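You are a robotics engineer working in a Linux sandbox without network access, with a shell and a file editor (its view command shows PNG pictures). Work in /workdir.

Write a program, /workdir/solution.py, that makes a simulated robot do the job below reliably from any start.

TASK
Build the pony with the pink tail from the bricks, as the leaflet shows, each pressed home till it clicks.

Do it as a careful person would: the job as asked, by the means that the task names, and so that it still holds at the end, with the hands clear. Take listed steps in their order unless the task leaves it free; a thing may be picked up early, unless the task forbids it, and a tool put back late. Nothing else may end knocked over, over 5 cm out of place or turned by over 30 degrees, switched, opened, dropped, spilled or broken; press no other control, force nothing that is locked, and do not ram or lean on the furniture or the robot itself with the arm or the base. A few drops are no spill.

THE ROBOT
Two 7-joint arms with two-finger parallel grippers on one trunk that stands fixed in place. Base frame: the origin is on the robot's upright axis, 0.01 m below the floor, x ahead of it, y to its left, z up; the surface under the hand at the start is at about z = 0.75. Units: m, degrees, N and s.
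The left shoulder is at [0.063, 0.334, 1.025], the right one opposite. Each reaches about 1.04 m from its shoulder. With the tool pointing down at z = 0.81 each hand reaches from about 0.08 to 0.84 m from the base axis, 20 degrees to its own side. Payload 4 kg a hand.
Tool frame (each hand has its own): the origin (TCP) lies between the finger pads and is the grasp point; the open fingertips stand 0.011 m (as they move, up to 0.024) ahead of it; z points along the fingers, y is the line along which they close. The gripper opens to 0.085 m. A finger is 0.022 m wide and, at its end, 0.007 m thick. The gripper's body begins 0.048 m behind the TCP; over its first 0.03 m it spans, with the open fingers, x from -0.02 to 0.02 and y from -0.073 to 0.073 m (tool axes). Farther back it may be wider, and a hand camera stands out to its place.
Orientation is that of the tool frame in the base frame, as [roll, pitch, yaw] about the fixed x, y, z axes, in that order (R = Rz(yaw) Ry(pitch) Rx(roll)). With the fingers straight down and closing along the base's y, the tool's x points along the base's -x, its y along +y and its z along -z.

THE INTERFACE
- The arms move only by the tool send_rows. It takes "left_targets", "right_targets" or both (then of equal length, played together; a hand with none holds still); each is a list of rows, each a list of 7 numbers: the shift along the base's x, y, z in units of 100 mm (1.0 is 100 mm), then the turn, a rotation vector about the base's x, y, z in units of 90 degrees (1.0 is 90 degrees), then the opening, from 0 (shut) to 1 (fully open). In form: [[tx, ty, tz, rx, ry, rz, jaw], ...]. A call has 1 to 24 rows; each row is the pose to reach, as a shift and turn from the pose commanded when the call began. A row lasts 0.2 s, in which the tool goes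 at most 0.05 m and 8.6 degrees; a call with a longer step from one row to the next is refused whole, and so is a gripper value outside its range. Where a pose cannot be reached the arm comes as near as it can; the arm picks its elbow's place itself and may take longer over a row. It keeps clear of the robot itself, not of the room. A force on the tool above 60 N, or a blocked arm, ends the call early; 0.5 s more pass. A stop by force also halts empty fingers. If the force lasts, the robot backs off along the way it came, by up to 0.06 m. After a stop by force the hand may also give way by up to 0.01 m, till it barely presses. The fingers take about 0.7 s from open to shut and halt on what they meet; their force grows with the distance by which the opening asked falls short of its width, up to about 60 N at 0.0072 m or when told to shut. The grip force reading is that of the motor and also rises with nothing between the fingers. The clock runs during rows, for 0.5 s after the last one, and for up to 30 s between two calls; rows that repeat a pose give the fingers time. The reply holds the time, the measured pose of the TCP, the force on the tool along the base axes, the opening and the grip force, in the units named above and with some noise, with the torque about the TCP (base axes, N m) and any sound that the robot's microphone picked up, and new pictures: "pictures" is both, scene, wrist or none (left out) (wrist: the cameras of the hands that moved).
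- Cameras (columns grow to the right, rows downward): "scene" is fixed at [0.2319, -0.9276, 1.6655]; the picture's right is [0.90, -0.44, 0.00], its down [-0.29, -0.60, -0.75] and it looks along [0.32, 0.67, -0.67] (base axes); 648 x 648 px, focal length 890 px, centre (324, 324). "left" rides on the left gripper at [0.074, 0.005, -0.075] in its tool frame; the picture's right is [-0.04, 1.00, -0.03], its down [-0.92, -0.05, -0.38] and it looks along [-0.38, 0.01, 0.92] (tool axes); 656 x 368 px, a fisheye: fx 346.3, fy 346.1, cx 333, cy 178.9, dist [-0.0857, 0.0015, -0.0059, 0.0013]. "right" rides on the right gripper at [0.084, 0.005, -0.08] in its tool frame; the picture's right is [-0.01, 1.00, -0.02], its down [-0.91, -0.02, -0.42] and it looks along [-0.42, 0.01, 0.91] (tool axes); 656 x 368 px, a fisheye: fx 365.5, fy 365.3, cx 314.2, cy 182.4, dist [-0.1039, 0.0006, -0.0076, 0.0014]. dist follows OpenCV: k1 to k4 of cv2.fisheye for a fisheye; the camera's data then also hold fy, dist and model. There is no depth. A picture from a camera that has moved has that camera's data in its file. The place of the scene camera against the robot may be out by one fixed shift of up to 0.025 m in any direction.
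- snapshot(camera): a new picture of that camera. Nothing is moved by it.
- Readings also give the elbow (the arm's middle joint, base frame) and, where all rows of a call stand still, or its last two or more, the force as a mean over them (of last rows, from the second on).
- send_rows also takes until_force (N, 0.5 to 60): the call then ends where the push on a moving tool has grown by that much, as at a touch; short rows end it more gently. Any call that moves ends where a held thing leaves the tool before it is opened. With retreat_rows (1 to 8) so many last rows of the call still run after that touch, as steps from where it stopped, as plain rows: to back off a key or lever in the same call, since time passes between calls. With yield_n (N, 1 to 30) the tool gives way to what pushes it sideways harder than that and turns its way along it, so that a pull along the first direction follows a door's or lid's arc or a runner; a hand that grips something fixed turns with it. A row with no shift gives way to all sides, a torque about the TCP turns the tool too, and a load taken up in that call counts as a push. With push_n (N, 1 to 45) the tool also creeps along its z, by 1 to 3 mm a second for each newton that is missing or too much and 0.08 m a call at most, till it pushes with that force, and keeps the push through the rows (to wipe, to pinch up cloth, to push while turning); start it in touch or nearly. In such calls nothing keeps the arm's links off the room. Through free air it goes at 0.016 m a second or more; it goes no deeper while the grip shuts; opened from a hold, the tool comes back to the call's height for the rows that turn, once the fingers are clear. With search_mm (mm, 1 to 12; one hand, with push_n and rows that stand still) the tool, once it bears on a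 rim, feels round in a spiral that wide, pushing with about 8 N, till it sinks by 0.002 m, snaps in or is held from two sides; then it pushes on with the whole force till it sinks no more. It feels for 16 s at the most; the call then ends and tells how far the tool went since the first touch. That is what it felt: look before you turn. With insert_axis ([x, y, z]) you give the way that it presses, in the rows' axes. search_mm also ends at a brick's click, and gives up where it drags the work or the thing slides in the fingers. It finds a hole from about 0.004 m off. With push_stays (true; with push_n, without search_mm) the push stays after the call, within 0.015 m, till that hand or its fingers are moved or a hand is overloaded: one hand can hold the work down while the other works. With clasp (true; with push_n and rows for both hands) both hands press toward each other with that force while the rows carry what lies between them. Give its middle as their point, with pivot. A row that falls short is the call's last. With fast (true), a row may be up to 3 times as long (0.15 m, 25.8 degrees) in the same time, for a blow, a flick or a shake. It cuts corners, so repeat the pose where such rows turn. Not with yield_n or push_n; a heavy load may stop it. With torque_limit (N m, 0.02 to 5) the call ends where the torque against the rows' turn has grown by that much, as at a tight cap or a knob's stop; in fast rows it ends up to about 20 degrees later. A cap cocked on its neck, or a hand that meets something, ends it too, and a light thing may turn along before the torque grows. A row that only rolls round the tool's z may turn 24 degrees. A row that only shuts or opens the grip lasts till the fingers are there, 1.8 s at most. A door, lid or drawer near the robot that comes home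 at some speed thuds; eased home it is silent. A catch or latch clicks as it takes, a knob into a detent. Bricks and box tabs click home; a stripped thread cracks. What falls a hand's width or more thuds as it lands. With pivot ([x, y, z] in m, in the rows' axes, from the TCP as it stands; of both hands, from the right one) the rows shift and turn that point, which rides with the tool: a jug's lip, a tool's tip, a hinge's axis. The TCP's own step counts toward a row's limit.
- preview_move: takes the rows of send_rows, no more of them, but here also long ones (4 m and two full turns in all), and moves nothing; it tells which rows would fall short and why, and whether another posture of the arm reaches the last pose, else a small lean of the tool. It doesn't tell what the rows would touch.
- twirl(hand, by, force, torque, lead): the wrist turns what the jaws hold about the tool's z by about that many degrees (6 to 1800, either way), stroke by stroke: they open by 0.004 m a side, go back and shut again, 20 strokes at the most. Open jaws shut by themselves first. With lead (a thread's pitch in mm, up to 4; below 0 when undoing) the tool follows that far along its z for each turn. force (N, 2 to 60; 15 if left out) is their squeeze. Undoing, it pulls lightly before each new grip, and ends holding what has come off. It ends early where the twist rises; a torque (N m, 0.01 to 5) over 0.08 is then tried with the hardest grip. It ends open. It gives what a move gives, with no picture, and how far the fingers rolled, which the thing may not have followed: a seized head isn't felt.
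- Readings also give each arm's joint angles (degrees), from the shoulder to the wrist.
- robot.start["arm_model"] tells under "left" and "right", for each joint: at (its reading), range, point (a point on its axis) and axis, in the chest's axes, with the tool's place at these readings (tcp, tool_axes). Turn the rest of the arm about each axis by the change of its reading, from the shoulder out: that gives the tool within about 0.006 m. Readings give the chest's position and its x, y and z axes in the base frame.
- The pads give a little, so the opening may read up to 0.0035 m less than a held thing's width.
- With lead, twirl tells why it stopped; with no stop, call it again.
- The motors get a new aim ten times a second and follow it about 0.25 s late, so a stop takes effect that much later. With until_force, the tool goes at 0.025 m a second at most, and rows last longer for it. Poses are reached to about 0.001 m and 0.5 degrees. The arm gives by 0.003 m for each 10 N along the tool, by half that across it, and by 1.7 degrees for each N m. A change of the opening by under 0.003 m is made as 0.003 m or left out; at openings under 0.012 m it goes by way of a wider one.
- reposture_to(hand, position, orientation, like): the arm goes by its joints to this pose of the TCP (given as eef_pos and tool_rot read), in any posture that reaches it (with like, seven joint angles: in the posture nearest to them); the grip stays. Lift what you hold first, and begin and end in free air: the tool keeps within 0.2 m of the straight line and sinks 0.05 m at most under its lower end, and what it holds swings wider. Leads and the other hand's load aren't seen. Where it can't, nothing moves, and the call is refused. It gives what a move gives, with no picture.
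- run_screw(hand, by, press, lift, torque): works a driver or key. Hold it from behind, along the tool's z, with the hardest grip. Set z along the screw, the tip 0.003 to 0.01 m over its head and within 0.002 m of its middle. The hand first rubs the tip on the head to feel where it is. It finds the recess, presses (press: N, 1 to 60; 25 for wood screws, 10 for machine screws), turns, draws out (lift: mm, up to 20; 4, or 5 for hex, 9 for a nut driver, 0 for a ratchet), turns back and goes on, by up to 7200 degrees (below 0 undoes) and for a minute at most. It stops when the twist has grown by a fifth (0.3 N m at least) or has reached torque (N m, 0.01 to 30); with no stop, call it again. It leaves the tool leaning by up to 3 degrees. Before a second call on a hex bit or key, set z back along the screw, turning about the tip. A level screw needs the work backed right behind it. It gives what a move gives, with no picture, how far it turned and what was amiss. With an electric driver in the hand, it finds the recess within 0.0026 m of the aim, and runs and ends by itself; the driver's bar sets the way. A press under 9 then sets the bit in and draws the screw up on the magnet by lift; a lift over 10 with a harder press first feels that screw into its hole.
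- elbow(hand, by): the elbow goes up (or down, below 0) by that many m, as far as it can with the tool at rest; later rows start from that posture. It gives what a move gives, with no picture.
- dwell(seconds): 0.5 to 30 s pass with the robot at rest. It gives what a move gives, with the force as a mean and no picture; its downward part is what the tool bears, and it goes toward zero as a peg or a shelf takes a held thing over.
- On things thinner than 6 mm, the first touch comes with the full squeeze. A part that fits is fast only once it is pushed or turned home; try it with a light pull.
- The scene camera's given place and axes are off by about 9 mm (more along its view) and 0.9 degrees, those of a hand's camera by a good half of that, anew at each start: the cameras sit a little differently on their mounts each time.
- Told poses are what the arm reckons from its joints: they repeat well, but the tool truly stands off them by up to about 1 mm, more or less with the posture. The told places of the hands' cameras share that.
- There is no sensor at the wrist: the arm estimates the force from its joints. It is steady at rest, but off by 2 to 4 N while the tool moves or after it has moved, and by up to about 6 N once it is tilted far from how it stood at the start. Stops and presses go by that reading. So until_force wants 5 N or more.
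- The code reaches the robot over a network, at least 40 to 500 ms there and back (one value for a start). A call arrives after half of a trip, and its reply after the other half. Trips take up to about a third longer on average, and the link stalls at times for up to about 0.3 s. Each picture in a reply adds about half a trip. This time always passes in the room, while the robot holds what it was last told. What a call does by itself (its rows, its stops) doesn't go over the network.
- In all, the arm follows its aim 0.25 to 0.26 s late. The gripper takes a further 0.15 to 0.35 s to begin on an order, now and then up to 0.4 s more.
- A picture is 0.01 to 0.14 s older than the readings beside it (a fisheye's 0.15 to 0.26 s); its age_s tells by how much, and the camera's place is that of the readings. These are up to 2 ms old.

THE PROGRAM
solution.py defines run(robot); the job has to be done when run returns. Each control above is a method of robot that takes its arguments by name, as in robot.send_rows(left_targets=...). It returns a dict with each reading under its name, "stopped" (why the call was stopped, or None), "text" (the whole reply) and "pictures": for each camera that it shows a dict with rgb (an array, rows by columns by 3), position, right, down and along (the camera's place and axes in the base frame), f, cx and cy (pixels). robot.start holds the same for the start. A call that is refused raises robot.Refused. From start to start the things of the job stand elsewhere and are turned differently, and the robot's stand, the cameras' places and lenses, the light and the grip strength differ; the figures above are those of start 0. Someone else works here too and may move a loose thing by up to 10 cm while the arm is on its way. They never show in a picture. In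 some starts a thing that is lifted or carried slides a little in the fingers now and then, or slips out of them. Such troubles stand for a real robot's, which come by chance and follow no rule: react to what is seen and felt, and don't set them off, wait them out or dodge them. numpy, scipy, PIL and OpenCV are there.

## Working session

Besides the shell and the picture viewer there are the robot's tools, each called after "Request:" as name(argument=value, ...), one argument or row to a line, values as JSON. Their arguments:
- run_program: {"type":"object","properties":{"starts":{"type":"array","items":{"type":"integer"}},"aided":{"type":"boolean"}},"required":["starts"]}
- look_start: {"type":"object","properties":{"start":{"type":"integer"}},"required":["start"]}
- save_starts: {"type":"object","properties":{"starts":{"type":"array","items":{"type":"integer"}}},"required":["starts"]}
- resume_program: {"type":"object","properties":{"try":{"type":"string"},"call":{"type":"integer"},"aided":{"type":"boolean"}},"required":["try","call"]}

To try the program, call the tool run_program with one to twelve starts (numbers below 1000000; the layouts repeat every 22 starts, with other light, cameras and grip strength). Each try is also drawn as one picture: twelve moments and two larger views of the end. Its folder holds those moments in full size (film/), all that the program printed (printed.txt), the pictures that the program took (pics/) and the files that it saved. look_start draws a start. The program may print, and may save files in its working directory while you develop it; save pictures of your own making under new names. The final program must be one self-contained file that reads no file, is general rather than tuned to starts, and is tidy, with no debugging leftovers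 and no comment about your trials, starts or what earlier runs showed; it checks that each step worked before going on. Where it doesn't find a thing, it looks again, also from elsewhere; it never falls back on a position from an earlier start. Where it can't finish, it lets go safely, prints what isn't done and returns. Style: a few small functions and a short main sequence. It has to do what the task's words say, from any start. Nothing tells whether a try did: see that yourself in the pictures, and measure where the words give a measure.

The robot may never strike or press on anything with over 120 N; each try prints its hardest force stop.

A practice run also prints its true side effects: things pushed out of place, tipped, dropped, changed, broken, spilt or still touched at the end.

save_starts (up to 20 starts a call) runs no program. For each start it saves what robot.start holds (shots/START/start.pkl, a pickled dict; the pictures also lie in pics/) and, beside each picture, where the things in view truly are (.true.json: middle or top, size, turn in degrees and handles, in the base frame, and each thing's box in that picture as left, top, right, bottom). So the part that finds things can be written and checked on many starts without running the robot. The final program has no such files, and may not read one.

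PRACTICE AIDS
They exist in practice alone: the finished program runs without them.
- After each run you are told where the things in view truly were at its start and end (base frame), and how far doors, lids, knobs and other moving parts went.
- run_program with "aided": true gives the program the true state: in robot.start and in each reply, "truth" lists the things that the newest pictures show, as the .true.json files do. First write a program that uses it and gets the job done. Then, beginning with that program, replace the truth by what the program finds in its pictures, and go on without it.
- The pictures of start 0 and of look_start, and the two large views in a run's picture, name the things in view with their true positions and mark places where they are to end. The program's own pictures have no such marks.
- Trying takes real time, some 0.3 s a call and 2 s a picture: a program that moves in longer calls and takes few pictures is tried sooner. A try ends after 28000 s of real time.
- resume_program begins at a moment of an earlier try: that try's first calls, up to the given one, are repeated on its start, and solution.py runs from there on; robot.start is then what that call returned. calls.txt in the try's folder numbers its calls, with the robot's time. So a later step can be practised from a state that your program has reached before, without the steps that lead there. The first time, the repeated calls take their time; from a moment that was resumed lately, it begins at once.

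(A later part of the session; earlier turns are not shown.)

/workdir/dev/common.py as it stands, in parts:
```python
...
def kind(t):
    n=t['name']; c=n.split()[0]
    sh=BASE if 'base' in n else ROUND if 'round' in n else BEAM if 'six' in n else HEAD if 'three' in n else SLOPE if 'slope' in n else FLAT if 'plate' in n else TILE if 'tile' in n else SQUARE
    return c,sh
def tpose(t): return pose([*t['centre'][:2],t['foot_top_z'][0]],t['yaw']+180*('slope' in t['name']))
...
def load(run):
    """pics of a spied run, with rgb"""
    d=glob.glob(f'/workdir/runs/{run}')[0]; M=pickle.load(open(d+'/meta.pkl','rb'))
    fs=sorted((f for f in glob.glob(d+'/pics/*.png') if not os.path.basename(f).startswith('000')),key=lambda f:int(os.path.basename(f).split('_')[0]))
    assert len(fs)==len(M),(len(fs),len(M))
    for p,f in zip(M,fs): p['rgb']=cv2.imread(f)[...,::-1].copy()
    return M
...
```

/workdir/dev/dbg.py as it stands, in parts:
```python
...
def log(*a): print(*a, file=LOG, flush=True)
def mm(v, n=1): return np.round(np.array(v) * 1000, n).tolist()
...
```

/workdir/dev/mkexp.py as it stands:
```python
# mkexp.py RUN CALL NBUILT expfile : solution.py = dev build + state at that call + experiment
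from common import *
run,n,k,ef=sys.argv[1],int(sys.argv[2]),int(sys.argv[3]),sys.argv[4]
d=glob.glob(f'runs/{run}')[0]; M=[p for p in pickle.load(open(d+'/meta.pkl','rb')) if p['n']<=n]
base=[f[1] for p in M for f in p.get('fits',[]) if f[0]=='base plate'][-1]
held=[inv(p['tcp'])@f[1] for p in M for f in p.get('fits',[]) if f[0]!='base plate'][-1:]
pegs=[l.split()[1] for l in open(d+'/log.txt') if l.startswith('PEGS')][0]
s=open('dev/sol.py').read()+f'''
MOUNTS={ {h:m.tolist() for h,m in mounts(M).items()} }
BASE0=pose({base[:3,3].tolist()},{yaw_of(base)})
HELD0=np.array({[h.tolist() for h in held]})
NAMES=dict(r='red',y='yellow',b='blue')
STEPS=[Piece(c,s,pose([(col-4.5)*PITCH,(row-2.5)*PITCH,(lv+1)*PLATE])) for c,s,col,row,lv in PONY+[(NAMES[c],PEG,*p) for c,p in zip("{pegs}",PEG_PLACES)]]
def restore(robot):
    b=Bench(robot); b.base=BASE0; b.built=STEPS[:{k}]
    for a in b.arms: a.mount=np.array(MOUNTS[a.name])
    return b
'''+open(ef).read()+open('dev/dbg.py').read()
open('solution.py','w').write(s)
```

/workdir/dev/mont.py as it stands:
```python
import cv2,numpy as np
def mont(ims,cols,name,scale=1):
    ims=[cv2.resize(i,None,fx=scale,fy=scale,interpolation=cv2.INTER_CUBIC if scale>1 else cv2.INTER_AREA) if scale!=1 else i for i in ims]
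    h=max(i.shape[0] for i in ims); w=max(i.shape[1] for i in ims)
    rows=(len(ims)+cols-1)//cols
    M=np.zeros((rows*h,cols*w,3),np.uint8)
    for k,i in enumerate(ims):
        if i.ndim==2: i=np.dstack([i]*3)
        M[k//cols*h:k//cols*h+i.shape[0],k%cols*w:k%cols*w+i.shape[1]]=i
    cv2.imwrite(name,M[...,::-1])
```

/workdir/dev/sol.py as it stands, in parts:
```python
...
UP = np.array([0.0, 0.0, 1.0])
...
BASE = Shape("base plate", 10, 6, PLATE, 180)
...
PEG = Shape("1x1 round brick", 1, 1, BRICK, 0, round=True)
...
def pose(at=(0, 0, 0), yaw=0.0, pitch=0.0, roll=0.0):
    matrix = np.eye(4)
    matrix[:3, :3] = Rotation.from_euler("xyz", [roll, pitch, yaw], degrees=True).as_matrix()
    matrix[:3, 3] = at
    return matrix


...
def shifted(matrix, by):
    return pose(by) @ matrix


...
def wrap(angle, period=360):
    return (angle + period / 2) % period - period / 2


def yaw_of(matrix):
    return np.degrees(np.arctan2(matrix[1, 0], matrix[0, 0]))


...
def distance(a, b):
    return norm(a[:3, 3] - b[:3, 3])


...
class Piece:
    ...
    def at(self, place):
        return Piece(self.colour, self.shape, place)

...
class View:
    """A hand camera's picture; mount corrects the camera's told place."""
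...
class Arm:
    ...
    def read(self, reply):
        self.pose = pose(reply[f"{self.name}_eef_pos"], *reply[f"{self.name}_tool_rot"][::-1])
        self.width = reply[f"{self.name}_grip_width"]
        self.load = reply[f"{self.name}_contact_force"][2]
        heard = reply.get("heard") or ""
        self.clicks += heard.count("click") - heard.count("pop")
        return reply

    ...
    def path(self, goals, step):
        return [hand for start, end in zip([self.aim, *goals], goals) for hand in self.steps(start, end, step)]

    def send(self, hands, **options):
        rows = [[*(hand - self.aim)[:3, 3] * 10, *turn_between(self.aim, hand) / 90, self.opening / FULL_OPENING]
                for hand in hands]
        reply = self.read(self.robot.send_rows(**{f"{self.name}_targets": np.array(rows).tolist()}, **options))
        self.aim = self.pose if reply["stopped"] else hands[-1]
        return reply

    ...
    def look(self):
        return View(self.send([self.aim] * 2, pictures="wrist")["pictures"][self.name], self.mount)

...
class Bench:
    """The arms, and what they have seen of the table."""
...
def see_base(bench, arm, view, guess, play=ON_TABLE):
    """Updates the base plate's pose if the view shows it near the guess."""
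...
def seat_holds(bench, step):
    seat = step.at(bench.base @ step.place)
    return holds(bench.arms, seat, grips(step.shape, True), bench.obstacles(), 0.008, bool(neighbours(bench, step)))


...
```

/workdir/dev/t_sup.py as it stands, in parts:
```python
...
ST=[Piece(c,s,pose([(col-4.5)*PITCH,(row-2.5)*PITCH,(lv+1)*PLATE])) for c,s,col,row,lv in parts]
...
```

Request:
resume_program(
  try="011_start0",
  call=386,
)

```text
start 0: the program ran to its end; ended at 847 s after 80 calls; force stops 0; side effects: pony is still touched; picture: runs/012_start0/film.png
truly, at the start (base frame, m): green base plate middle [0.673, -0.129, 0.755], turned -108.0 degrees; purple two-by-two brick middle [0.603, 0.186, 0.762], turned 122.0 degrees; purple two-by-two brick middle [0.729, 0.243, 0.762], turned 70.0 degrees; pink round brick middle [0.536, -0.188, 0.762], turned 96.0 degrees; white two-by-two brick middle [0.687, -0.253, 0.762], turned -85.0 degrees; white two-by-two brick middle [0.523, 0.147, 0.762], turned -86.0 degrees; pink round brick middle [0.71, 0.042, 0.762], turned 78.0 degrees; white two-by-six brick middle [0.661, 0.125, 0.762], turned 79.0 degrees; pink two-by-two sloped brick middle [0.607, -0.391, 0.762], turned -87.0 degrees; white two-by-two sloped brick middle [0.531, -0.288, 0.762], turned -75.0 degrees; teal two-by-two building plate middle [0.714, 0.099, 0.755], turned 55.0 degrees; white two-by-two brick middle [0.513, -0.387, 0.762], turned 64.0 degrees; yellow two-by-two building tile middle [0.658, 0.029, 0.753], turned -78.0 degrees; white two-by-two brick middle [0.835, 0.226, 0.762], turned 91.0 degrees; white two-by-three brick middle [0.534, 0.088, 0.762], turned 175.0 degrees; pink two-by-two sloped brick middle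 [0.669, 0.227, 0.762], turned -98.0 degrees
truly, at the end (base frame, m): green base plate middle [0.677, -0.128, 0.755], turned -108.0 degrees; purple two-by-two brick middle [0.682, -0.113, 0.768], turned 162.0 degrees; purple two-by-two brick middle [0.662, -0.174, 0.768], turned 72.0 degrees; pink round brick middle [0.691, -0.083, 0.768], turned 162.0 degrees; white two-by-two brick middle [0.662, -0.174, 0.826], turned -108.0 degrees; white two-by-two brick middle [0.662, -0.174, 0.787], turned -108.0 degrees; pink round brick middle [0.691, -0.083, 0.787], turned 72.0 degrees; white two-by-six brick middle [0.672, -0.143, 0.806], turned 72.0 degrees; pink two-by-two sloped brick middle [0.691, -0.083, 0.806], turned 72.0 degrees; white two-by-two sloped brick middle [0.682, -0.113, 0.826], turned 72.0 degrees; teal two-by-two building plate middle [0.672, -0.143, 0.819], turned 72.0 degrees; white two-by-two brick middle [0.682, -0.113, 0.787], turned 162.0 degrees; yellow two-by-two building tile middle [0.672, -0.143, 0.824], turned -18.0 degrees; white two-by-two brick middle [0.662, -0.174, 0.845], turned 72.0 degrees; white two-by-three brick middle [0.66, -0.182, 0.864], turned 72.0 degrees; pink two-by-two sloped brick middle [0.662, -0.174, 0.883], turned 72.0 degrees
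```

```bash
cd /workdir; grep -E 'PECK|HEARD|CRASH' runs/012_start0/log.txt | cut -c1-140
```

```text
PECK 0 0 [-0.6, -0.2, 5.1] 0.7 [-0.1, -0.1, 2.9] 2.8 [678.5, -127.2]
PECK -1 0 [-0.8, 0.1, 5.1] 0.7 [-0.7, 0.2, 3.1] 2.2 [678.3, -127.0]
PECK 1 0 [1.3, 0.2, 4.9] 1.0 [1.4, -0.2, 3.8] 3.9 [677.5, -126.8]
PECK 0 1 [-0.3, 0.6, 4.7] -0.4 [-0.0, 0.9, 3.7] 3.0 [677.3, -127.3]
PECK 0 -1 [0.5, -0.8, 4.5] 0.4 [0.3, -1.4, 3.8] 3.3 [677.2, -127.2]
PECK -1 -1 [-1.3, -1.4, 5.0] -0.3 [-1.0, -1.1, 3.7] 4.4 [676.9, -128.1]
PECK -1 1 [-1.0, 1.4, 4.8] 0.3 [-0.7, 0.9, 3.7] 3.7 [677.2, -128.1]
PECK 1 1 [1.1, 0.7, 5.3] 1.1 [1.0, 0.7, 3.7] 2.5 [677.2, -128.1]
PECK 1 -1 [0.5, -1.2, 4.9] 0.1 [1.5, -1.0, 3.6] 4.4 [677.1, -128.4]
PECK -2 0 [-1.9, -0.1, 5.1] 0.6 [-1.5, -0.3, 3.6] 3.5 [677.2, -128.2]
PECK 2 0 [1.7, -0.6, 5.1] 0.9 [2.5, 0.1, 3.9] 3.0 [677.3, -128.4]
PECK 0 2 [0.1, 2.3, 4.8] 1.2 [0.4, 2.2, 3.7] 2.2 [677.7, -128.4]
PECK 0 -2 [-0.0, -2.0, 4.8] -0.8 [0.1, -2.0, 3.7] 2.7 [677.3, -128.6]
PECK 0.5 0.5 [-0.2, 0.3, 4.6] -0.3 [0.2, 0.2, 3.5] 2.3 [677.5, -128.6]
PECK -0.5 0.5 [-0.9, 0.7, 5.3] 0.7 [-0.6, 0.6, 3.7] 3.3 [677.5, -128.6]
PECK 0.5 -0.5 [0.7, -0.4, 4.8] 0.3 [0.8, -0.2, 3.9] 3.0 [677.8, -128.4]
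PECK -0.5 -0.5 [-0.7, -0.5, 5.1] -0.9 [-0.6, -0.3, 3.8] 2.0 [677.2, -128.5]
PECK 0 0 [-0.7, -0.0, 4.8] 0.2 [-0.6, 0.1, 3.0] 2.6 [677.4, -128.8]
PECK 3 0 [3.1, -0.3, 4.9] -0.6 [3.5, -0.5, 3.5] 1.7 [676.9, -128.5]
PECK -3 0 [-2.7, -0.3, 5.6] 1.1 [-3.2, -0.1, 3.7] 3.6 [676.2, -128.2]
```

```bash
cd /workdir && cat > dev/e1.py <<'E'
def run(robot):
    b=restore(robot); arm=min(b.arms,key=lambda a:distance(a.pose,b.base)); step=STEPS[len(b.built)]; arm.held=step.at(HELD0[0]); arm.opening=0
    offs=[(1,0),(-1.3,0),(0,1.1),(0,-1.1),(0.8,0.8),(-1,-1)]
    for z in (2.9,2.2,1.2):
      for dx,dy in offs:
        v=arm.look(); b0=b.base; see_base(b,arm,v,b.base); seat=b.base@step.place; now=arm.pose@arm.held.place
        log('PECK   base moved',mm((seat-b0@step.place)[:2,3]))
        turn=yaw_of(now)-yaw_of(seat)
        hand=seat@pose(yaw=turn-wrap(turn,step.shape.period or 1e-6))@inv(arm.held.place); o=np.array([dx,dy,0])/1000; out=[]
        def rec(): out.extend([mm((arm.pose@arm.held.place-seat)[:3,3]),arm.load])
        c=shifted(hand,o+z/1000*UP)
        arm.send(arm.path([c]*2,0.002)); rec()
        t=np.sqrt(np.arange(1,25)/24)
        arm.send([shifted(c,0.0019*s*np.array([np.cos(s*6*np.pi),np.sin(s*6*np.pi),0])) for s in t]); rec()
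        log('PECK',z,dx,dy,*out)
        if arm.clicks: return
        arm.send(arm.path([shifted(hand,o+0.0085*UP)],0.003))
E
python dev/mkexp.py 011_start0 386 15 dev/e1.py
```

```text
(no output)
```

Request:
resume_program(
  try="011_start0",
  call=386,
)

```text
start 0: the program ran to its end; ended at 917 s after 72 calls; force stops 0; side effects: pony is still touched; picture: runs/013_start0/film.png
truly, at the start (base frame, m): green base plate middle [0.673, -0.129, 0.755], turned -108.0 degrees; purple two-by-two brick middle [0.603, 0.186, 0.762], turned 122.0 degrees; purple two-by-two brick middle [0.729, 0.243, 0.762], turned 70.0 degrees; pink round brick middle [0.536, -0.188, 0.762], turned 96.0 degrees; white two-by-two brick middle [0.687, -0.253, 0.762], turned -85.0 degrees; white two-by-two brick middle [0.523, 0.147, 0.762], turned -86.0 degrees; pink round brick middle [0.71, 0.042, 0.762], turned 78.0 degrees; white two-by-six brick middle [0.661, 0.125, 0.762], turned 79.0 degrees; pink two-by-two sloped brick middle [0.607, -0.391, 0.762], turned -87.0 degrees; white two-by-two sloped brick middle [0.531, -0.288, 0.762], turned -75.0 degrees; teal two-by-two building plate middle [0.714, 0.099, 0.755], turned 55.0 degrees; white two-by-two brick middle [0.513, -0.387, 0.762], turned 64.0 degrees; yellow two-by-two building tile middle [0.658, 0.029, 0.753], turned -78.0 degrees; white two-by-two brick middle [0.835, 0.226, 0.762], turned 91.0 degrees; white two-by-three brick middle [0.534, 0.088, 0.762], turned 175.0 degrees; pink two-by-two sloped brick middle [0.669, 0.227, 0.762], turned -98.0 degrees
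truly, at the end (base frame, m): green base plate middle [0.693, -0.133, 0.755], turned -103.0 degrees; purple two-by-two brick middle [0.696, -0.117, 0.768], turned 167.0 degrees; purple two-by-two brick middle [0.682, -0.18, 0.768], turned 77.0 degrees; pink round brick middle [0.703, -0.086, 0.768], turned 167.0 degrees; white two-by-two brick middle [0.683, -0.18, 0.826], turned -103.0 degrees; white two-by-two brick middle [0.682, -0.18, 0.787], turned -103.0 degrees; pink round brick middle [0.703, -0.086, 0.787], turned 77.0 degrees; white two-by-six brick middle [0.689, -0.148, 0.806], turned 77.0 degrees; pink two-by-two sloped brick middle [0.703, -0.086, 0.806], turned 78.0 degrees; white two-by-two sloped brick middle [0.696, -0.117, 0.826], turned 77.0 degrees; teal two-by-two building plate middle [0.689, -0.148, 0.819], turned 77.0 degrees; white two-by-two brick middle [0.696, -0.117, 0.787], turned 167.0 degrees; yellow two-by-two building tile middle [0.689, -0.148, 0.824], turned -13.0 degrees; white two-by-two brick middle [0.683, -0.18, 0.845], turned 77.0 degrees; white two-by-three brick middle [0.681, -0.188, 0.864], turned 77.0 degrees; pink two-by-two sloped brick middle [0.683, -0.18, 0.883], turned 77.0 degrees
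```

```bash
cd /workdir; grep -E 'PECK|HEARD|CRASH' runs/013_start0/log.txt | cut -c1-140 | tr '\n' ' ' | sed 's/PECK   base moved/ bm/g; s/PECK/\n/g'
```

```text
 bm [0.0, 0.0] 
 2.9 1 0 [1.0, 0.4, 3.8] 1.5 [2.7, -1.0, 3.9] 2.5  bm [1.5, -1.1] 
 2.9 -1.3 0 [-1.7, -0.5, 3.2] 0.1 [0.3, -0.2, 3.3] -1.0  bm [0.5, 0.1] 
 2.9 0 1.1 [-0.1, 1.1, 3.7] 2.8 [1.3, 0.1, 3.7] 2.6  bm [1.5, -0.3] 
 2.9 0 -1.1 [0.2, -1.4, 3.6] 1.3 [1.7, -1.8, 3.6] 4.1  bm [-0.2, -0.8] 
 2.9 0.8 0.8 [0.7, 0.7, 3.8] 2.2 [2.2, 0.5, 3.5] 2.7  bm [0.6, 0.2] 
 2.9 -1 -1 [-1.1, -1.4, 3.5] 1.7 [0.5, -1.3, 3.3] 0.1  bm [1.1, -0.8] 
 2.2 1 0 [1.0, 0.1, 3.7] 3.0 [2.6, -0.9, 3.6] 3.4  bm [1.1, 0.1] 
 2.2 -1.3 0 [-0.9, -0.1, 3.8] 2.7 [0.2, -0.3, 3.7] 2.6  bm [1.1, -0.6] 
 2.2 0 1.1 [-0.4, 1.0, 3.6] 2.9 [1.8, 0.1, 3.6] 3.0  bm [1.5, -0.1] 
 2.2 0 -1.1 [-0.7, -1.3, 3.0] 1.2 [2.0, -1.6, 2.8] -0.1  bm [1.2, -0.7] 
 2.2 0.8 0.8 [0.3, 0.9, 3.6] 3.1 [2.0, -0.4, 3.8] 4.1  bm [0.6, -0.4] 
 2.2 -1 -1 [-1.2, -1.4, 3.6] 2.9 [0.8, -1.8, 3.7] 3.9  bm [1.0, -0.8] 
 1.2 1 0 [0.8, -0.5, 2.9] 2.7 [2.3, -1.6, 2.5] 2.9  bm [-0.4, -4.9] 
 1.2 -1.3 0 [-0.6, -0.3, 3.7] 3.7 [0.4, -1.3, 3.7] 2.5  bm [1.2, 2.9] 
 1.2 0 1.1 [0.0, 0.4, 3.6] 3.2 [2.4, 0.5, 3.7] 3.3  bm [2.4, 0.9] 
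 1.2 0 -1.1 [-0.1, -1.6, 3.5] 4.0 [1.5, -2.1, 3.7] 2.1  bm [2.0, -0.8] 
 1.2 0.8 0.8 [0.3, 0.5, 2.9] 3.6 [2.4, -0.1, 2.5] 3.5  bm [0.3, 0.6] 
 1.2 -1 -1 [-0.9, -0.6, 3.7] 3.5 [1.0, -1.4, 3.9] 4.7 
```

```bash
cd /workdir && cat > dev/e1.py <<'E'
def run(robot):
    b=restore(robot); arm=min(b.arms,key=lambda a:distance(a.pose,b.base)); step=STEPS[len(b.built)]; arm.held=step.at(HELD0[0]); arm.opening=0
    def snap():
        arm.read(robot.dwell(seconds=0.5))
        return View(arm.read(robot.snapshot(camera=arm.name))['pictures'][arm.name],arm.mount)
    b0=b.base
    for i in range(6):
        out=[]
        for f in (arm.look,lambda:View(arm.read(robot.snapshot(camera=arm.name))['pictures'][arm.name],arm.mount),snap):
            see_base(b,arm,f(),b.base); out+=[mm((b.base@step.place-b0@step.place)[:2,3],2),mm((arm.pose-arm.aim)[:3,3])]
        log('PECK look',*out)
    rng=np.random.default_rng(1)
    for i in range(36):
        dx,dy=np.round(rng.uniform(-1,1,2),1)
        v=snap(); b0=b.base; see_base(b,arm,v,b.base); seat=b.base@step.place; now=arm.pose@arm.held.place
        log('PECK   base moved',mm((seat-b0@step.place)[:2,3]))
        turn=yaw_of(now)-yaw_of(seat)
        hand=seat@pose(yaw=turn-wrap(turn,step.shape.period or 1e-6))@inv(arm.held.place); o=np.array([dx,dy,0])/1000; out=[]
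        def rec(): out.extend([mm((arm.pose@arm.held.place-seat)[:3,3]),arm.load])
        for z in (4.5,1.8):
            arm.send(arm.path([shifted(hand,o+z/1000*UP)]*2,0.002)); rec()
        log('PECK',dx,dy,*out)
        if arm.clicks: return
        arm.send(arm.path([shifted(hand,o+0.0085*UP)],0.003))
E
python dev/mkexp.py 011_start0 386 15 dev/e1.py
```

```text
(no output)
```

Request:
resume_program(
  try="011_start0",
  call=386,
)

```text
start 0: the program ran to its end; ended at 754 s after 2 calls; force stops 0; side effects: pony is still touched; picture: runs/014_start0/film.png
truly, at the start (base frame, m): green base plate middle [0.673, -0.129, 0.755], turned -108.0 degrees; purple two-by-two brick middle [0.603, 0.186, 0.762], turned 122.0 degrees; purple two-by-two brick middle [0.729, 0.243, 0.762], turned 70.0 degrees; pink round brick middle [0.536, -0.188, 0.762], turned 96.0 degrees; white two-by-two brick middle [0.687, -0.253, 0.762], turned -85.0 degrees; white two-by-two brick middle [0.523, 0.147, 0.762], turned -86.0 degrees; pink round brick middle [0.71, 0.042, 0.762], turned 78.0 degrees; white two-by-six brick middle [0.661, 0.125, 0.762], turned 79.0 degrees; pink two-by-two sloped brick middle [0.607, -0.391, 0.762], turned -87.0 degrees; white two-by-two sloped brick middle [0.531, -0.288, 0.762], turned -75.0 degrees; teal two-by-two building plate middle [0.714, 0.099, 0.755], turned 55.0 degrees; white two-by-two brick middle [0.513, -0.387, 0.762], turned 64.0 degrees; yellow two-by-two building tile middle [0.658, 0.029, 0.753], turned -78.0 degrees; white two-by-two brick middle [0.835, 0.226, 0.762], turned 91.0 degrees; white two-by-three brick middle [0.534, 0.088, 0.762], turned 175.0 degrees; pink two-by-two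 sloped brick middle [0.669, 0.227, 0.762], turned -98.0 degrees
truly, at the end (base frame, m): green base plate middle [0.679, -0.127, 0.755], turned -107.0 degrees; purple two-by-two brick middle [0.684, -0.112, 0.768], turned 163.0 degrees; purple two-by-two brick middle [0.665, -0.173, 0.768], turned 73.0 degrees; pink round brick middle [0.693, -0.081, 0.768], turned 163.0 degrees; white two-by-two brick middle [0.665, -0.173, 0.826], turned -107.0 degrees; white two-by-two brick middle [0.665, -0.173, 0.787], turned -107.0 degrees; pink round brick middle [0.693, -0.081, 0.787], turned 73.0 degrees; white two-by-six brick middle [0.674, -0.142, 0.806], turned 73.0 degrees; pink two-by-two sloped brick middle [0.693, -0.081, 0.806], turned 73.0 degrees; white two-by-two sloped brick middle [0.684, -0.112, 0.826], turned 73.0 degrees; teal two-by-two building plate middle [0.674, -0.142, 0.819], turned 73.0 degrees; white two-by-two brick middle [0.684, -0.112, 0.787], turned 163.0 degrees; yellow two-by-two building tile middle [0.674, -0.142, 0.824], turned -17.0 degrees; white two-by-two brick middle [0.665, -0.173, 0.845], turned 73.0 degrees; white two-by-three brick middle [0.663, -0.181, 0.864], turned 73.0 degrees; pink two-by-two sloped brick middle [0.665, -0.173, 0.883], turned 73.0 degrees
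```

```bash
cd /workdir; grep -E -A8 'CRASH' runs/014_start0/log.txt; grep -E 'PECK|HEARD' runs/014_start0/log.txt | cut -c1-140 | tr '\n' ' ' | sed 's/PECK   base moved/ bm/g; s/PECK/\n/g'
```

```text
CRASH Traceback (most recent call last):
  File "solution.py", line 1243, in run
    try: _run(Spy(robot))
         ~~~~^^^^^^^^^^^^
  File "solution.py", line 1169, in run
    see_base(b,arm,f(),b.base); out+=[mm((b.base@step.place-b0@step.place)[:2,3],2),mm((arm.pose-arm.aim)[:3,3])]
                   ~^^
  File "solution.py", line 1168, in <lambda>
    for f in (arm.look,lambda:View(arm.read(robot.snapshot(camera=arm.name))['pictures'][arm.name],arm.mount),snap):
```

```bash
cd /workdir && tail -5 runs/014_start0/log.txt; sed -i 's/arm.read(robot.snapshot(camera=arm.name))/robot.snapshot(camera=arm.name)/g' dev/e1.py; python dev/mkexp.py 011_start0 386 15 dev/e1.py
```

```text
    self.pose = pose(reply[f"{self.name}_eef_pos"], *reply[f"{self.name}_tool_rot"][::-1])
                     ~~~~~^^^^^^^^^^^^^^^^^^^^^^^^
KeyError: 'right_eef_pos'

END 3 s 1 pics
```

Request:
resume_program(
  try="011_start0",
  call=386,
)

```text
start 0: the program ran to its end; ended at 950 s after 204 calls; force stops 0; side effects: pony is still touched; picture: runs/015_start0/film.png
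truly, at the start (base frame, m): green base plate middle [0.673, -0.129, 0.755], turned -108.0 degrees; purple two-by-two brick middle [0.603, 0.186, 0.762], turned 122.0 degrees; purple two-by-two brick middle [0.729, 0.243, 0.762], turned 70.0 degrees; pink round brick middle [0.536, -0.188, 0.762], turned 96.0 degrees; white two-by-two brick middle [0.687, -0.253, 0.762], turned -85.0 degrees; white two-by-two brick middle [0.523, 0.147, 0.762], turned -86.0 degrees; pink round brick middle [0.71, 0.042, 0.762], turned 78.0 degrees; white two-by-six brick middle [0.661, 0.125, 0.762], turned 79.0 degrees; pink two-by-two sloped brick middle [0.607, -0.391, 0.762], turned -87.0 degrees; white two-by-two sloped brick middle [0.531, -0.288, 0.762], turned -75.0 degrees; teal two-by-two building plate middle [0.714, 0.099, 0.755], turned 55.0 degrees; white two-by-two brick middle [0.513, -0.387, 0.762], turned 64.0 degrees; yellow two-by-two building tile middle [0.658, 0.029, 0.753], turned -78.0 degrees; white two-by-two brick middle [0.835, 0.226, 0.762], turned 91.0 degrees; white two-by-three brick middle [0.534, 0.088, 0.762], turned 175.0 degrees; pink two-by-two sloped brick middle [0.669, 0.227, 0.762], turned -98.0 degrees
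truly, at the end (base frame, m): green base plate middle [0.673, -0.128, 0.755], turned -109.0 degrees; purple two-by-two brick middle [0.678, -0.113, 0.768], turned 161.0 degrees; purple two-by-two brick middle [0.657, -0.174, 0.768], turned 71.0 degrees; pink round brick middle [0.689, -0.083, 0.768], turned 161.0 degrees; white two-by-two brick middle [0.657, -0.174, 0.826], turned -109.0 degrees; white two-by-two brick middle [0.657, -0.174, 0.787], turned -109.0 degrees; pink round brick middle [0.689, -0.083, 0.787], turned 71.0 degrees; white two-by-six brick middle [0.668, -0.144, 0.806], turned 71.0 degrees; pink two-by-two sloped brick middle [0.689, -0.083, 0.806], turned 71.0 degrees; white two-by-two sloped brick middle [0.679, -0.113, 0.826], turned 71.0 degrees; teal two-by-two building plate middle [0.668, -0.144, 0.819], turned 71.0 degrees; white two-by-two brick middle [0.678, -0.113, 0.787], turned 161.0 degrees; yellow two-by-two building tile middle [0.668, -0.144, 0.824], turned -20.0 degrees; white two-by-two brick middle [0.657, -0.174, 0.845], turned 70.0 degrees; white two-by-three brick middle [0.655, -0.181, 0.864], turned 70.0 degrees; pink two-by-two sloped brick middle [0.657, -0.174, 0.883], turned 70.0 degrees
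```

```bash
cd /workdir; grep -E -A18 'CRASH' runs/015_start0/log.txt; grep -E 'PECK|HEARD' runs/015_start0/log.txt | cut -c1-140 | tr '\n' ' ' | sed 's/PECK   base moved/ bm/g; s/PECK/\n/g'
```

```text
 look [0.04, 0.02] [0.0, 0.0, 0.0] [0.02, 0.04] [0.0, 0.0, 0.0] [0.01, 0.02] [0.0, 0.0, 0.0] 
 look [0.01, 0.07] [0.0, 0.0, 0.0] [0.01, 0.04] [0.0, 0.0, 0.0] [0.01, 0.03] [0.0, 0.0, 0.0] 
 look [0.04, 0.03] [0.0, 0.0, 0.0] [0.03, 0.05] [0.0, 0.0, 0.0] [0.04, 0.01] [0.0, 0.0, 0.0] 
 look [0.01, 0.03] [0.0, 0.0, 0.0] [0.03, 0.04] [0.0, 0.0, 0.0] [0.02, 0.02] [0.0, 0.0, 0.0] 
 look [0.03, 0.04] [0.0, 0.0, 0.0] [0.0, 0.03] [0.0, 0.0, 0.0] [0.04, 0.02] [0.0, 0.0, 0.0] 
 look [0.05, 0.04] [0.0, 0.0, 0.0] [0.03, 0.1] [0.0, 0.0, 0.0] [0.04, 0.03] [0.0, 0.0, 0.0]  bm [0.0, -0.0] 
 0.0 0.9 [-0.3, 0.8, 4.3] 0.8 [0.2, 0.9, 3.8] 2.8  bm [0.1, 0.2] 
 -0.7 0.9 [-0.6, 0.8, 4.8] -0.6 [-0.3, 1.0, 3.9] 2.9  bm [0.3, -0.1] 
 -0.4 -0.2 [-0.5, -0.7, 4.6] 0.8 [-0.1, -0.3, 2.6] 3.2  bm [-0.8, -0.0] 
 0.7 -0.2 [0.5, -0.3, 4.7] -0.2 [1.1, -0.2, 3.7] 2.8  bm [0.0, -0.0] 
 0.1 -0.9 [0.0, -1.1, 4.6] 1.2 [0.4, -1.0, 3.7] 4.4  bm [0.2, -0.1] 
 0.5 0.1 [0.7, 0.2, 4.6] 1.1 [0.9, 0.2, 3.8] 3.5  bm [-0.3, -0.2] 
 -0.3 0.6 [-0.7, 0.0, 4.6] 1.2 [-0.3, -0.2, 2.9] 1.3  bm [-0.2, 1.0] 
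 -0.4 -0.1 [-1.0, -0.2, 4.7] 0.5 [-0.3, 0.3, 3.5] 3.9  bm [0.3, -0.0] 
 -0.7 -0.2 [-0.8, -0.0, 4.9] -0.6 [-0.6, -0.1, 2.8] 3.1  bm [-1.2, 0.3] 
 -0.6 -0.5 [-0.9, -0.9, 4.4] 0.4 [-0.9, -0.4, 2.9] 2.4  bm [-1.0, -0.3] 
 0.5 -0.4 [0.1, -0.3, 4.8] 0.7 [0.9, -0.2, 3.9] 4.1  bm [0.2, 0.2] 
 -0.0 1.0 [-0.2, 1.3, 5.0] 0.9 [0.0, 1.4, 3.7] 4.3  bm [-0.0, -0.3] 
 0.9 0.4 [0.7, 0.0, 4.8] 0.2 [1.0, 0.6, 3.8] 3.3  bm [-0.1, -0.1] 
 0.1 -0.4 [0.4, -0.6, 4.7] 1.0 [-0.0, -0.1, 2.8] 3.2  bm [-0.5, 0.4] 
 -0.7 0.9 [-0.8, 0.9, 4.7] 0.0 [-0.2, 0.9, 3.9] 3.9  bm [-0.6, 0.1] 
 0.0 -0.8 [0.1, -0.4, 4.0] 0.9 [0.6, -0.3, 3.9] 4.1  bm [-0.7, -0.6] 
 0.2 0.6 [0.2, 0.3, 3.7] 2.4 [0.6, 0.4, 3.6] 4.3  bm [-0.1, -0.3] 
 0.2 0.8 [-0.1, 1.0, 4.8] -0.3 [0.4, 0.9, 3.8] 3.3  bm [0.1, 0.0] 
 -0.9 0.1 [-0.6, -0.1, 4.5] 0.9 [-0.4, 0.0, 2.7] 3.0  bm [-1.2, 0.5] 
 -0.1 -0.9 [-0.4, -0.1, 3.9] 0.7 [-0.6, -0.9, 2.9] 2.1  bm [-0.2, -0.2] 
 0.3 0.7 [0.0, 0.8, 4.8] 1.4 [0.4, 0.6, 3.7] 4.3  bm [0.1, -0.2] 
 0.2 -0.5 [0.4, -0.8, 4.7] 0.4 [0.6, -0.6, 3.8] 2.6  bm [-0.7, 0.3] 
 0.7 0.0 [0.7, -0.0, 4.7] 0.5 [1.1, 0.1, 3.9] 2.9  bm [0.2, -0.0] 
 0.0 0.5 [-0.3, 0.4, 5.2] -0.9 [-0.1, 0.3, 3.8] 2.9  bm [0.2, -0.2] 
 -0.7 0.6 [-0.5, 0.7, 4.8] 1.2 [-0.1, 0.5, 3.7] 4.1  bm [-0.6, 0.0] 
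 0.4 0.6 [-0.2, 0.7, 4.7] 1.2 [0.4, 0.6, 3.8] 4.6  bm [-0.1, 0.1] 
 -0.6 0.6 [-0.7, 0.8, 5.0] 1.5 [-0.3, 0.9, 3.8] 4.4  bm [-0.1, -0.6] 
 -0.6 -0.8 [-0.9, -0.7, 4.7] 0.5 [-0.7, -0.7, 2.8] 2.1  bm [-1.2, -0.3] 
 0.7 0.7 [0.6, 0.7, 4.0] -0.1 [1.0, 0.9, 3.7] 3.3  bm [0.2, -0.2] 
 0.8 -0.1 [0.7, -0.6, 4.8] -0.1 [0.9, -0.3, 3.7] 3.4  bm [-0.9, 0.3] 
 -0.5 -1.0 [-0.6, -1.2, 4.4] 0.3 [-0.4, -1.0, 2.8] 2.7  bm [-0.6, -0.4] 
 0.3 0.4 [0.4, 0.7, 4.1] 0.6 [0.7, 0.8, 3.6] 3.0  bm [0.3, -0.2] 
 0.7 -0.4 [0.0, -0.6, 4.0] 0.5 [0.5, -0.3, 3.6] 3.2  bm [0.0, 0.0] 
 -0.6 0.3 [-1.1, -0.0, 4.8] 1.4 [-0.7, 0.3, 3.9] 3.9  bm [0.1, 0.1] 
 0.6 0.9 [0.1, 0.5, 4.8] 1.0 [0.6, 0.7, 3.6] 4.3  bm [0.2, -0.1] 
 -0.7 -0.0 [-1.2, 0.0, 5.1] 0.3 [-1.1, 0.3, 3.7] 2.9 
```

```bash
cd /workdir
cat dev/t_corner.py; cat dev/t_plan.py; python - <<'E'
import sys; sys.path.insert(0,'dev')
from common import *
P=pickle.load(open('data/pegs.pkl','rb')); print(type(P), list(P.items())[0] if isinstance(P,dict) else P[0])
E
```

```text
from common import *
import sol
class R: start=pickle.load(open('shots/0/start.pkl','rb'))
b=Bench(R); b.base=pose([0,0,0])
mk=lambda c,sh,col,row,lev:Piece(c,sh,pose([(col - 4.5) * PITCH, (row - 2.5) * PITCH, (lev + 1) * PLATE]))
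b.built=[mk(*p) for p in PONY]+[mk('red',PEG,*p) for p in PEG_PLACES[:2]]
st=mk('red',PEG,9,5,0); O=b.obstacles(); leans=(-30,-20,-10,0,10,18,26,34,42,50,58); ok=[]
print('    ',*['%4d'%l for l in leans])
for turn in range(-180,180,10):
    row=[]
    for lean in leans:
        g,w=upright_grip(PEG,turn,lean); h=st.place@g
        way=[h]+[shifted(h,0.008*UP-p*0.065*h[:3,2]) for p in (0,.5,1)]
        r=min(room(x,w+0.008,O[O[:,2]>0.015]) for x in way); row.append(r)
        if r>0.001: ok.append((turn,lean,r,h))
    if max(row)>0: print('%4d'%turn,*['%4.0f'%(r*1000) for r in row])
for s in range(22):
    t=[t for f in glob.glob(f'shots/{s}/pics/*.true.json') for t in (lambda J:J if isinstance(J,list) else J['things'])(json.load(open(f))) if 'base' in t['name']][0]
    B=tpose(t); best=min((norm(a.to_wrist(B@h)),a.name,tu,le,round(r*1000)) for a in b.arms for tu,le,r,h in ok)
    print(s,t['centre'][:2],t['yaw'],'%.3f'%best[0],*best[1:],end=' | ')
from common import *
import json,glob
from multiprocessing import Pool
class R: start=pickle.load(open('shots/0/start.pkl','rb'))
PEGS=pickle.load(open('data/pegs.pkl','rb'))
def job(s):
    P,T=pickle.load(open(f'data/{s}.pkl','rb')); b=Bench(R); b.base=tpose(T[0]); t0=time.time()
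    b.loose=[Piece(*kind(t),tpose(t)) for t in T[1:]]+[Piece(c,PEG,p) for c,p in PEGS[s]]
    F=[f for p in P if p['tag']=='leaf' and p['hand']=='right' for f in panels(View(p,CAL[s,'right'][0]),b.table)]
    edge=min(p.middle[1] for p in b.loose)-0.085
    b.scenery=np.vstack([leaflet_points(F[0][1]),lattice([0.5, edge - 0.1, b.table + 0.04], [1.0, edge, b.table + 0.12], 0.03)])
    o=[]
    for c,sh,col,row,lev in PONY+[(c,PEG,*p) for c,p in zip(peg_colours(F),PEG_PLACES)]:
        st=Piece(c,sh,pose([(col - 4.5) * PITCH, (row - 2.5) * PITCH, (lev + 1) * PLATE])); w=''
        for _ in range(8):
            seats=seat_holds(b,st)
            if all(h.cost>9 for h in seats.values()):
                w+='D'; b.base=b.base@pose([0,-0.012,0],-14); continue
            try: p,f,l,fin=plan(b,st,seats)
            except (Trouble,ValueError): w+='FAIL'+str([(p.middle[:2].round(2).tolist(),round(yaw_of(p.place))) for p in b.loose if p.kind==st.kind]); break
            b.loose.remove(p); b.vacated.append(p.middle)
            w+=f"{f.arm.name[0]}{np.degrees(np.arcsin(f.hand[2,0])):.0f}"+(f"/{wrap(f.arm.heading(l.hand)-yaw_of(b.base)):.0f}:{f.cost+l.cost:.0f}" if fin else '>')
            if fin: break
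            b.loose.append(p.at(l.place))
        b.built.append(st); o.append(w)
    return f'{s} {time.time()-t0:.0f}s '+' '.join(o)
if __name__=='__main__': print('\n'.join(Pool(2).map(job,STARTS)))
<class 'dict'> (0, [('red', array([[ 9.99984594e-01,  5.55082155e-03, -4.32785980e-11,
         5.95384012e-01],
       [-5.55082155e-03,  9.99984594e-01, -4.07505456e-12,
        -3.00620496e-01],
       [ 4.32553113e-11,  4.31522355e-12,  1.00000000e+00,
         7.49624079e-01],
       [ 0.00000000e+00,  0.00000000e+00,  0.00000000e+00,
         1.00000000e+00]])), ('yellow', array([[ 9.99968626e-01, -7.92135308e-03, -6.81760394e-10,
         6.36401863e-01],
       [ 7.92135308e-03,  9.99968626e-01,  2.03806440e-11,
        -2.35273024e-01],
       [ 6.81577561e-10, -2.57804693e-11,  1.00000000e+00,
         7.49620614e-01],
       [ 0.00000000e+00,  0.00000000e+00,  0.00000000e+00,
         1.00000000e+00]])), ('red', array([[ 9.99965539e-01, -8.30181371e-03, -5.23769810e-10,
         7.85482850e-01],
       [ 8.30181371e-03,  9.99965539e-01, -1.60331233e-09,
         1.27475191e-01],
       [ 5.37062161e-10,  1.59890883e-09,  1.00000000e+00,
         7.49622388e-01],
       [ 0.00000000e+00,  0.00000000e+00,  0.00000000e+00,
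         1.00000000e+00]])), ('blue', array([[ 9.99995403e-01, -3.03225097e-03, -5.68497043e-10,
         7.22479899e-01],
       [ 3.03225097e-03,  9.99995403e-01, -4.22529045e-10,
        -3.69090374e-01],
       [ 5.69775643e-10,  4.20803277e-10,  1.00000000e+00,
         7.49621953e-01],
       [ 0.00000000e+00,  0.00000000e+00,  0.00000000e+00,
         1.00000000e+00]])), ('yellow', array([[ 9.99994973e-01,  3.17075864e-03, -1.70466820e-10,
         6.96350720e-01],
       [-3.17075864e-03,  9.99994973e-01,  2.78724569e-10,
        -3.12031501e-01],
       [ 1.71349732e-10, -2.78182658e-10,  1.00000000e+00,
         7.49620521e-01],
       [ 0.00000000e+00,  0.00000000e+00,  0.00000000e+00,
         1.00000000e+00]]))])
```

```bash
cd /workdir && cat > dev/t_turn.py <<'E'
from common import *
from t_sup import ST
class R: start=pickle.load(open('shots/0/start.pkl','rb'))
PEGS=pickle.load(open('data/pegs.pkl','rb'))
def things(s): 
    out={}
    for f in glob.glob(f'shots/{s}/pics/*.true.json'):
        J=json.load(open(f))
        for t in (J if isinstance(J,list) else J['things']): out[tuple(t['centre'])]=t
    return list(out.values())
if __name__=='__main__':
  for s in range(40):
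    T=things(s); t=[t for t in T if 'base' in t['name']][0]
    b=Bench(R); b.base=B=tpose(t); b.built=ST[:17]; o=[]
    for d in (0,-8,-16,-24,-29):
        b.base=B@pose(yaw=d); c=min([h.cost for h in seat_holds(b,ST[17]).values()],default=99)
        b.base=shifted(b.base,[-0.04,0,0]); c2=min([h.cost for h in seat_holds(b,ST[17]).values()],default=99); o.append('%.1f/%.1f'%(c,c2))
        if c<7: break
    P=Piece('g',BASE,B)
    gap=min(P.gap(Piece(*kind(x),tpose(x)).points).min() for x in T if x is not t and 'base' not in x['name'])
    pg=min([P.gap(Piece('r',PEG,p).points).min() for c,p in PEGS.get(s,[])],default=0)
    if len(o)>1: print(s,t['centre'][:2],t['yaw'],*o,'gap %.0f %.0f'%(gap*1000,pg*1000))
E
python dev/t_turn.py
```

```text
1 [0.684, 0.017] -95.0 7.1/7.1 6.9/5.4 gap 26 0
2 [0.663, -0.081] -89.0 7.5/7.4 7.2/7.0 6.4/4.8 gap 26 78
3 [0.686, -0.086] -86.0 8.9/7.6 7.3/7.3 7.1/6.5 5.8/4.5 gap 28 0
4 [0.719, 0.037] -85.0 10.3/8.8 8.8/7.1 7.1/6.9 6.8/5.1 gap 16 0
5 [0.682, -0.032] -97.0 7.1/7.1 7.0/4.9 gap 43 86
6 [0.708, -0.112] -62.0 99.0/99.0 99.0/14.5 13.2/11.0 10.5/8.3 8.8/7.5 gap 38 0
7 [0.674, -0.045] -98.0 7.1/7.0 6.3/4.6 gap 17 59
8 [0.639, -0.031] -88.0 7.3/7.3 7.1/5.6 5.1/4.5 gap 38 67
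9 [0.667, -0.073] -95.0 7.2/7.3 7.1/5.2 4.7/4.4 gap 31 0
10 [0.687, 0.034] -55.0 99.0/99.0 99.0/14.9 13.5/11.0 10.5/8.9 9.8/7.6 gap 24 82
11 [0.689, 0.039] -55.0 99.0/99.0 99.0/15.1 13.7/11.1 10.6/9.1 10.0/7.7 gap 36 0
12 [0.683, 0.028] -64.0 99.0/13.9 12.6/10.7 10.3/8.4 8.1/7.2 7.2/7.1 gap 35 41
14 [0.708, -0.04] -84.0 10.4/8.4 8.2/7.2 7.1/7.1 6.9/5.2 gap 46 0
16 [0.738, -0.086] -99.0 7.9/7.2 7.0/7.0 6.9/4.8 gap 22 0
17 [0.726, -0.054] -102.0 7.1/7.0 6.9/5.5 gap 17 0
18 [0.689, -0.115] -77.0 12.5/9.9 9.8/7.9 7.6/7.4 7.2/7.2 7.1/5.7 gap 33 86
19 [0.755, -0.011] -81.0 14.1/11.2 10.7/9.7 9.6/7.4 7.4/6.9 6.9/6.8 gap 42 33
20 [0.724, 0.022] -69.0 99.0/14.6 13.4/10.9 10.4/9.1 9.0/7.2 7.6/7.0 gap 27 0
21 [0.681, -0.048] -77.0 11.2/9.1 8.8/7.5 7.3/7.2 7.1/6.3 6.9/4.8 gap 22 0
23 [0.684, 0.017] -95.0 7.1/7.1 6.9/5.4 gap 26 0
24 [0.663, -0.081] -89.0 7.5/7.4 7.2/7.0 6.4/4.8 gap 26 0
25 [0.686, -0.086] -86.0 8.9/7.6 7.3/7.3 7.1/6.5 5.8/4.5 gap 28 0
26 [0.719, 0.037] -85.0 10.3/8.8 8.8/7.1 7.1/6.9 6.8/5.1 gap 16 0
27 [0.682, -0.032] -97.0 7.1/7.1 7.0/4.9 gap 43 0
28 [0.708, -0.112] -62.0 99.0/99.0 99.0/14.5 13.2/11.0 10.5/8.3 8.8/7.5 gap 38 0
29 [0.674, -0.045] -98.0 7.1/7.0 6.3/4.6 gap 17 0
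30 [0.639, -0.031] -88.0 7.3/7.3 7.1/5.6 5.1/4.5 gap 38 0
31 [0.667, -0.073] -95.0 7.2/7.3 7.1/5.2 4.7/4.4 gap 31 0
32 [0.687, 0.034] -55.0 99.0/99.0 99.0/14.9 13.5/11.0 10.5/8.9 9.8/7.6 gap 24 0
33 [0.689, 0.039] -55.0 99.0/99.0 99.0/15.1 13.7/11.1 10.6/9.1 10.0/7.7 gap 36 44
34 [0.683, 0.028] -64.0 99.0/13.9 12.6/10.7 10.3/8.4 8.1/7.2 7.2/7.1 gap 35 0
36 [0.708, -0.04] -84.0 10.4/8.4 8.2/7.2 7.1/7.1 6.9/5.2 gap 46 0
38 [0.738, -0.086] -99.0 7.9/7.2 7.0/7.0 6.9/4.8 gap 22 0
39 [0.726, -0.054] -102.0 7.1/7.0 6.9/5.5 gap 17 0
```

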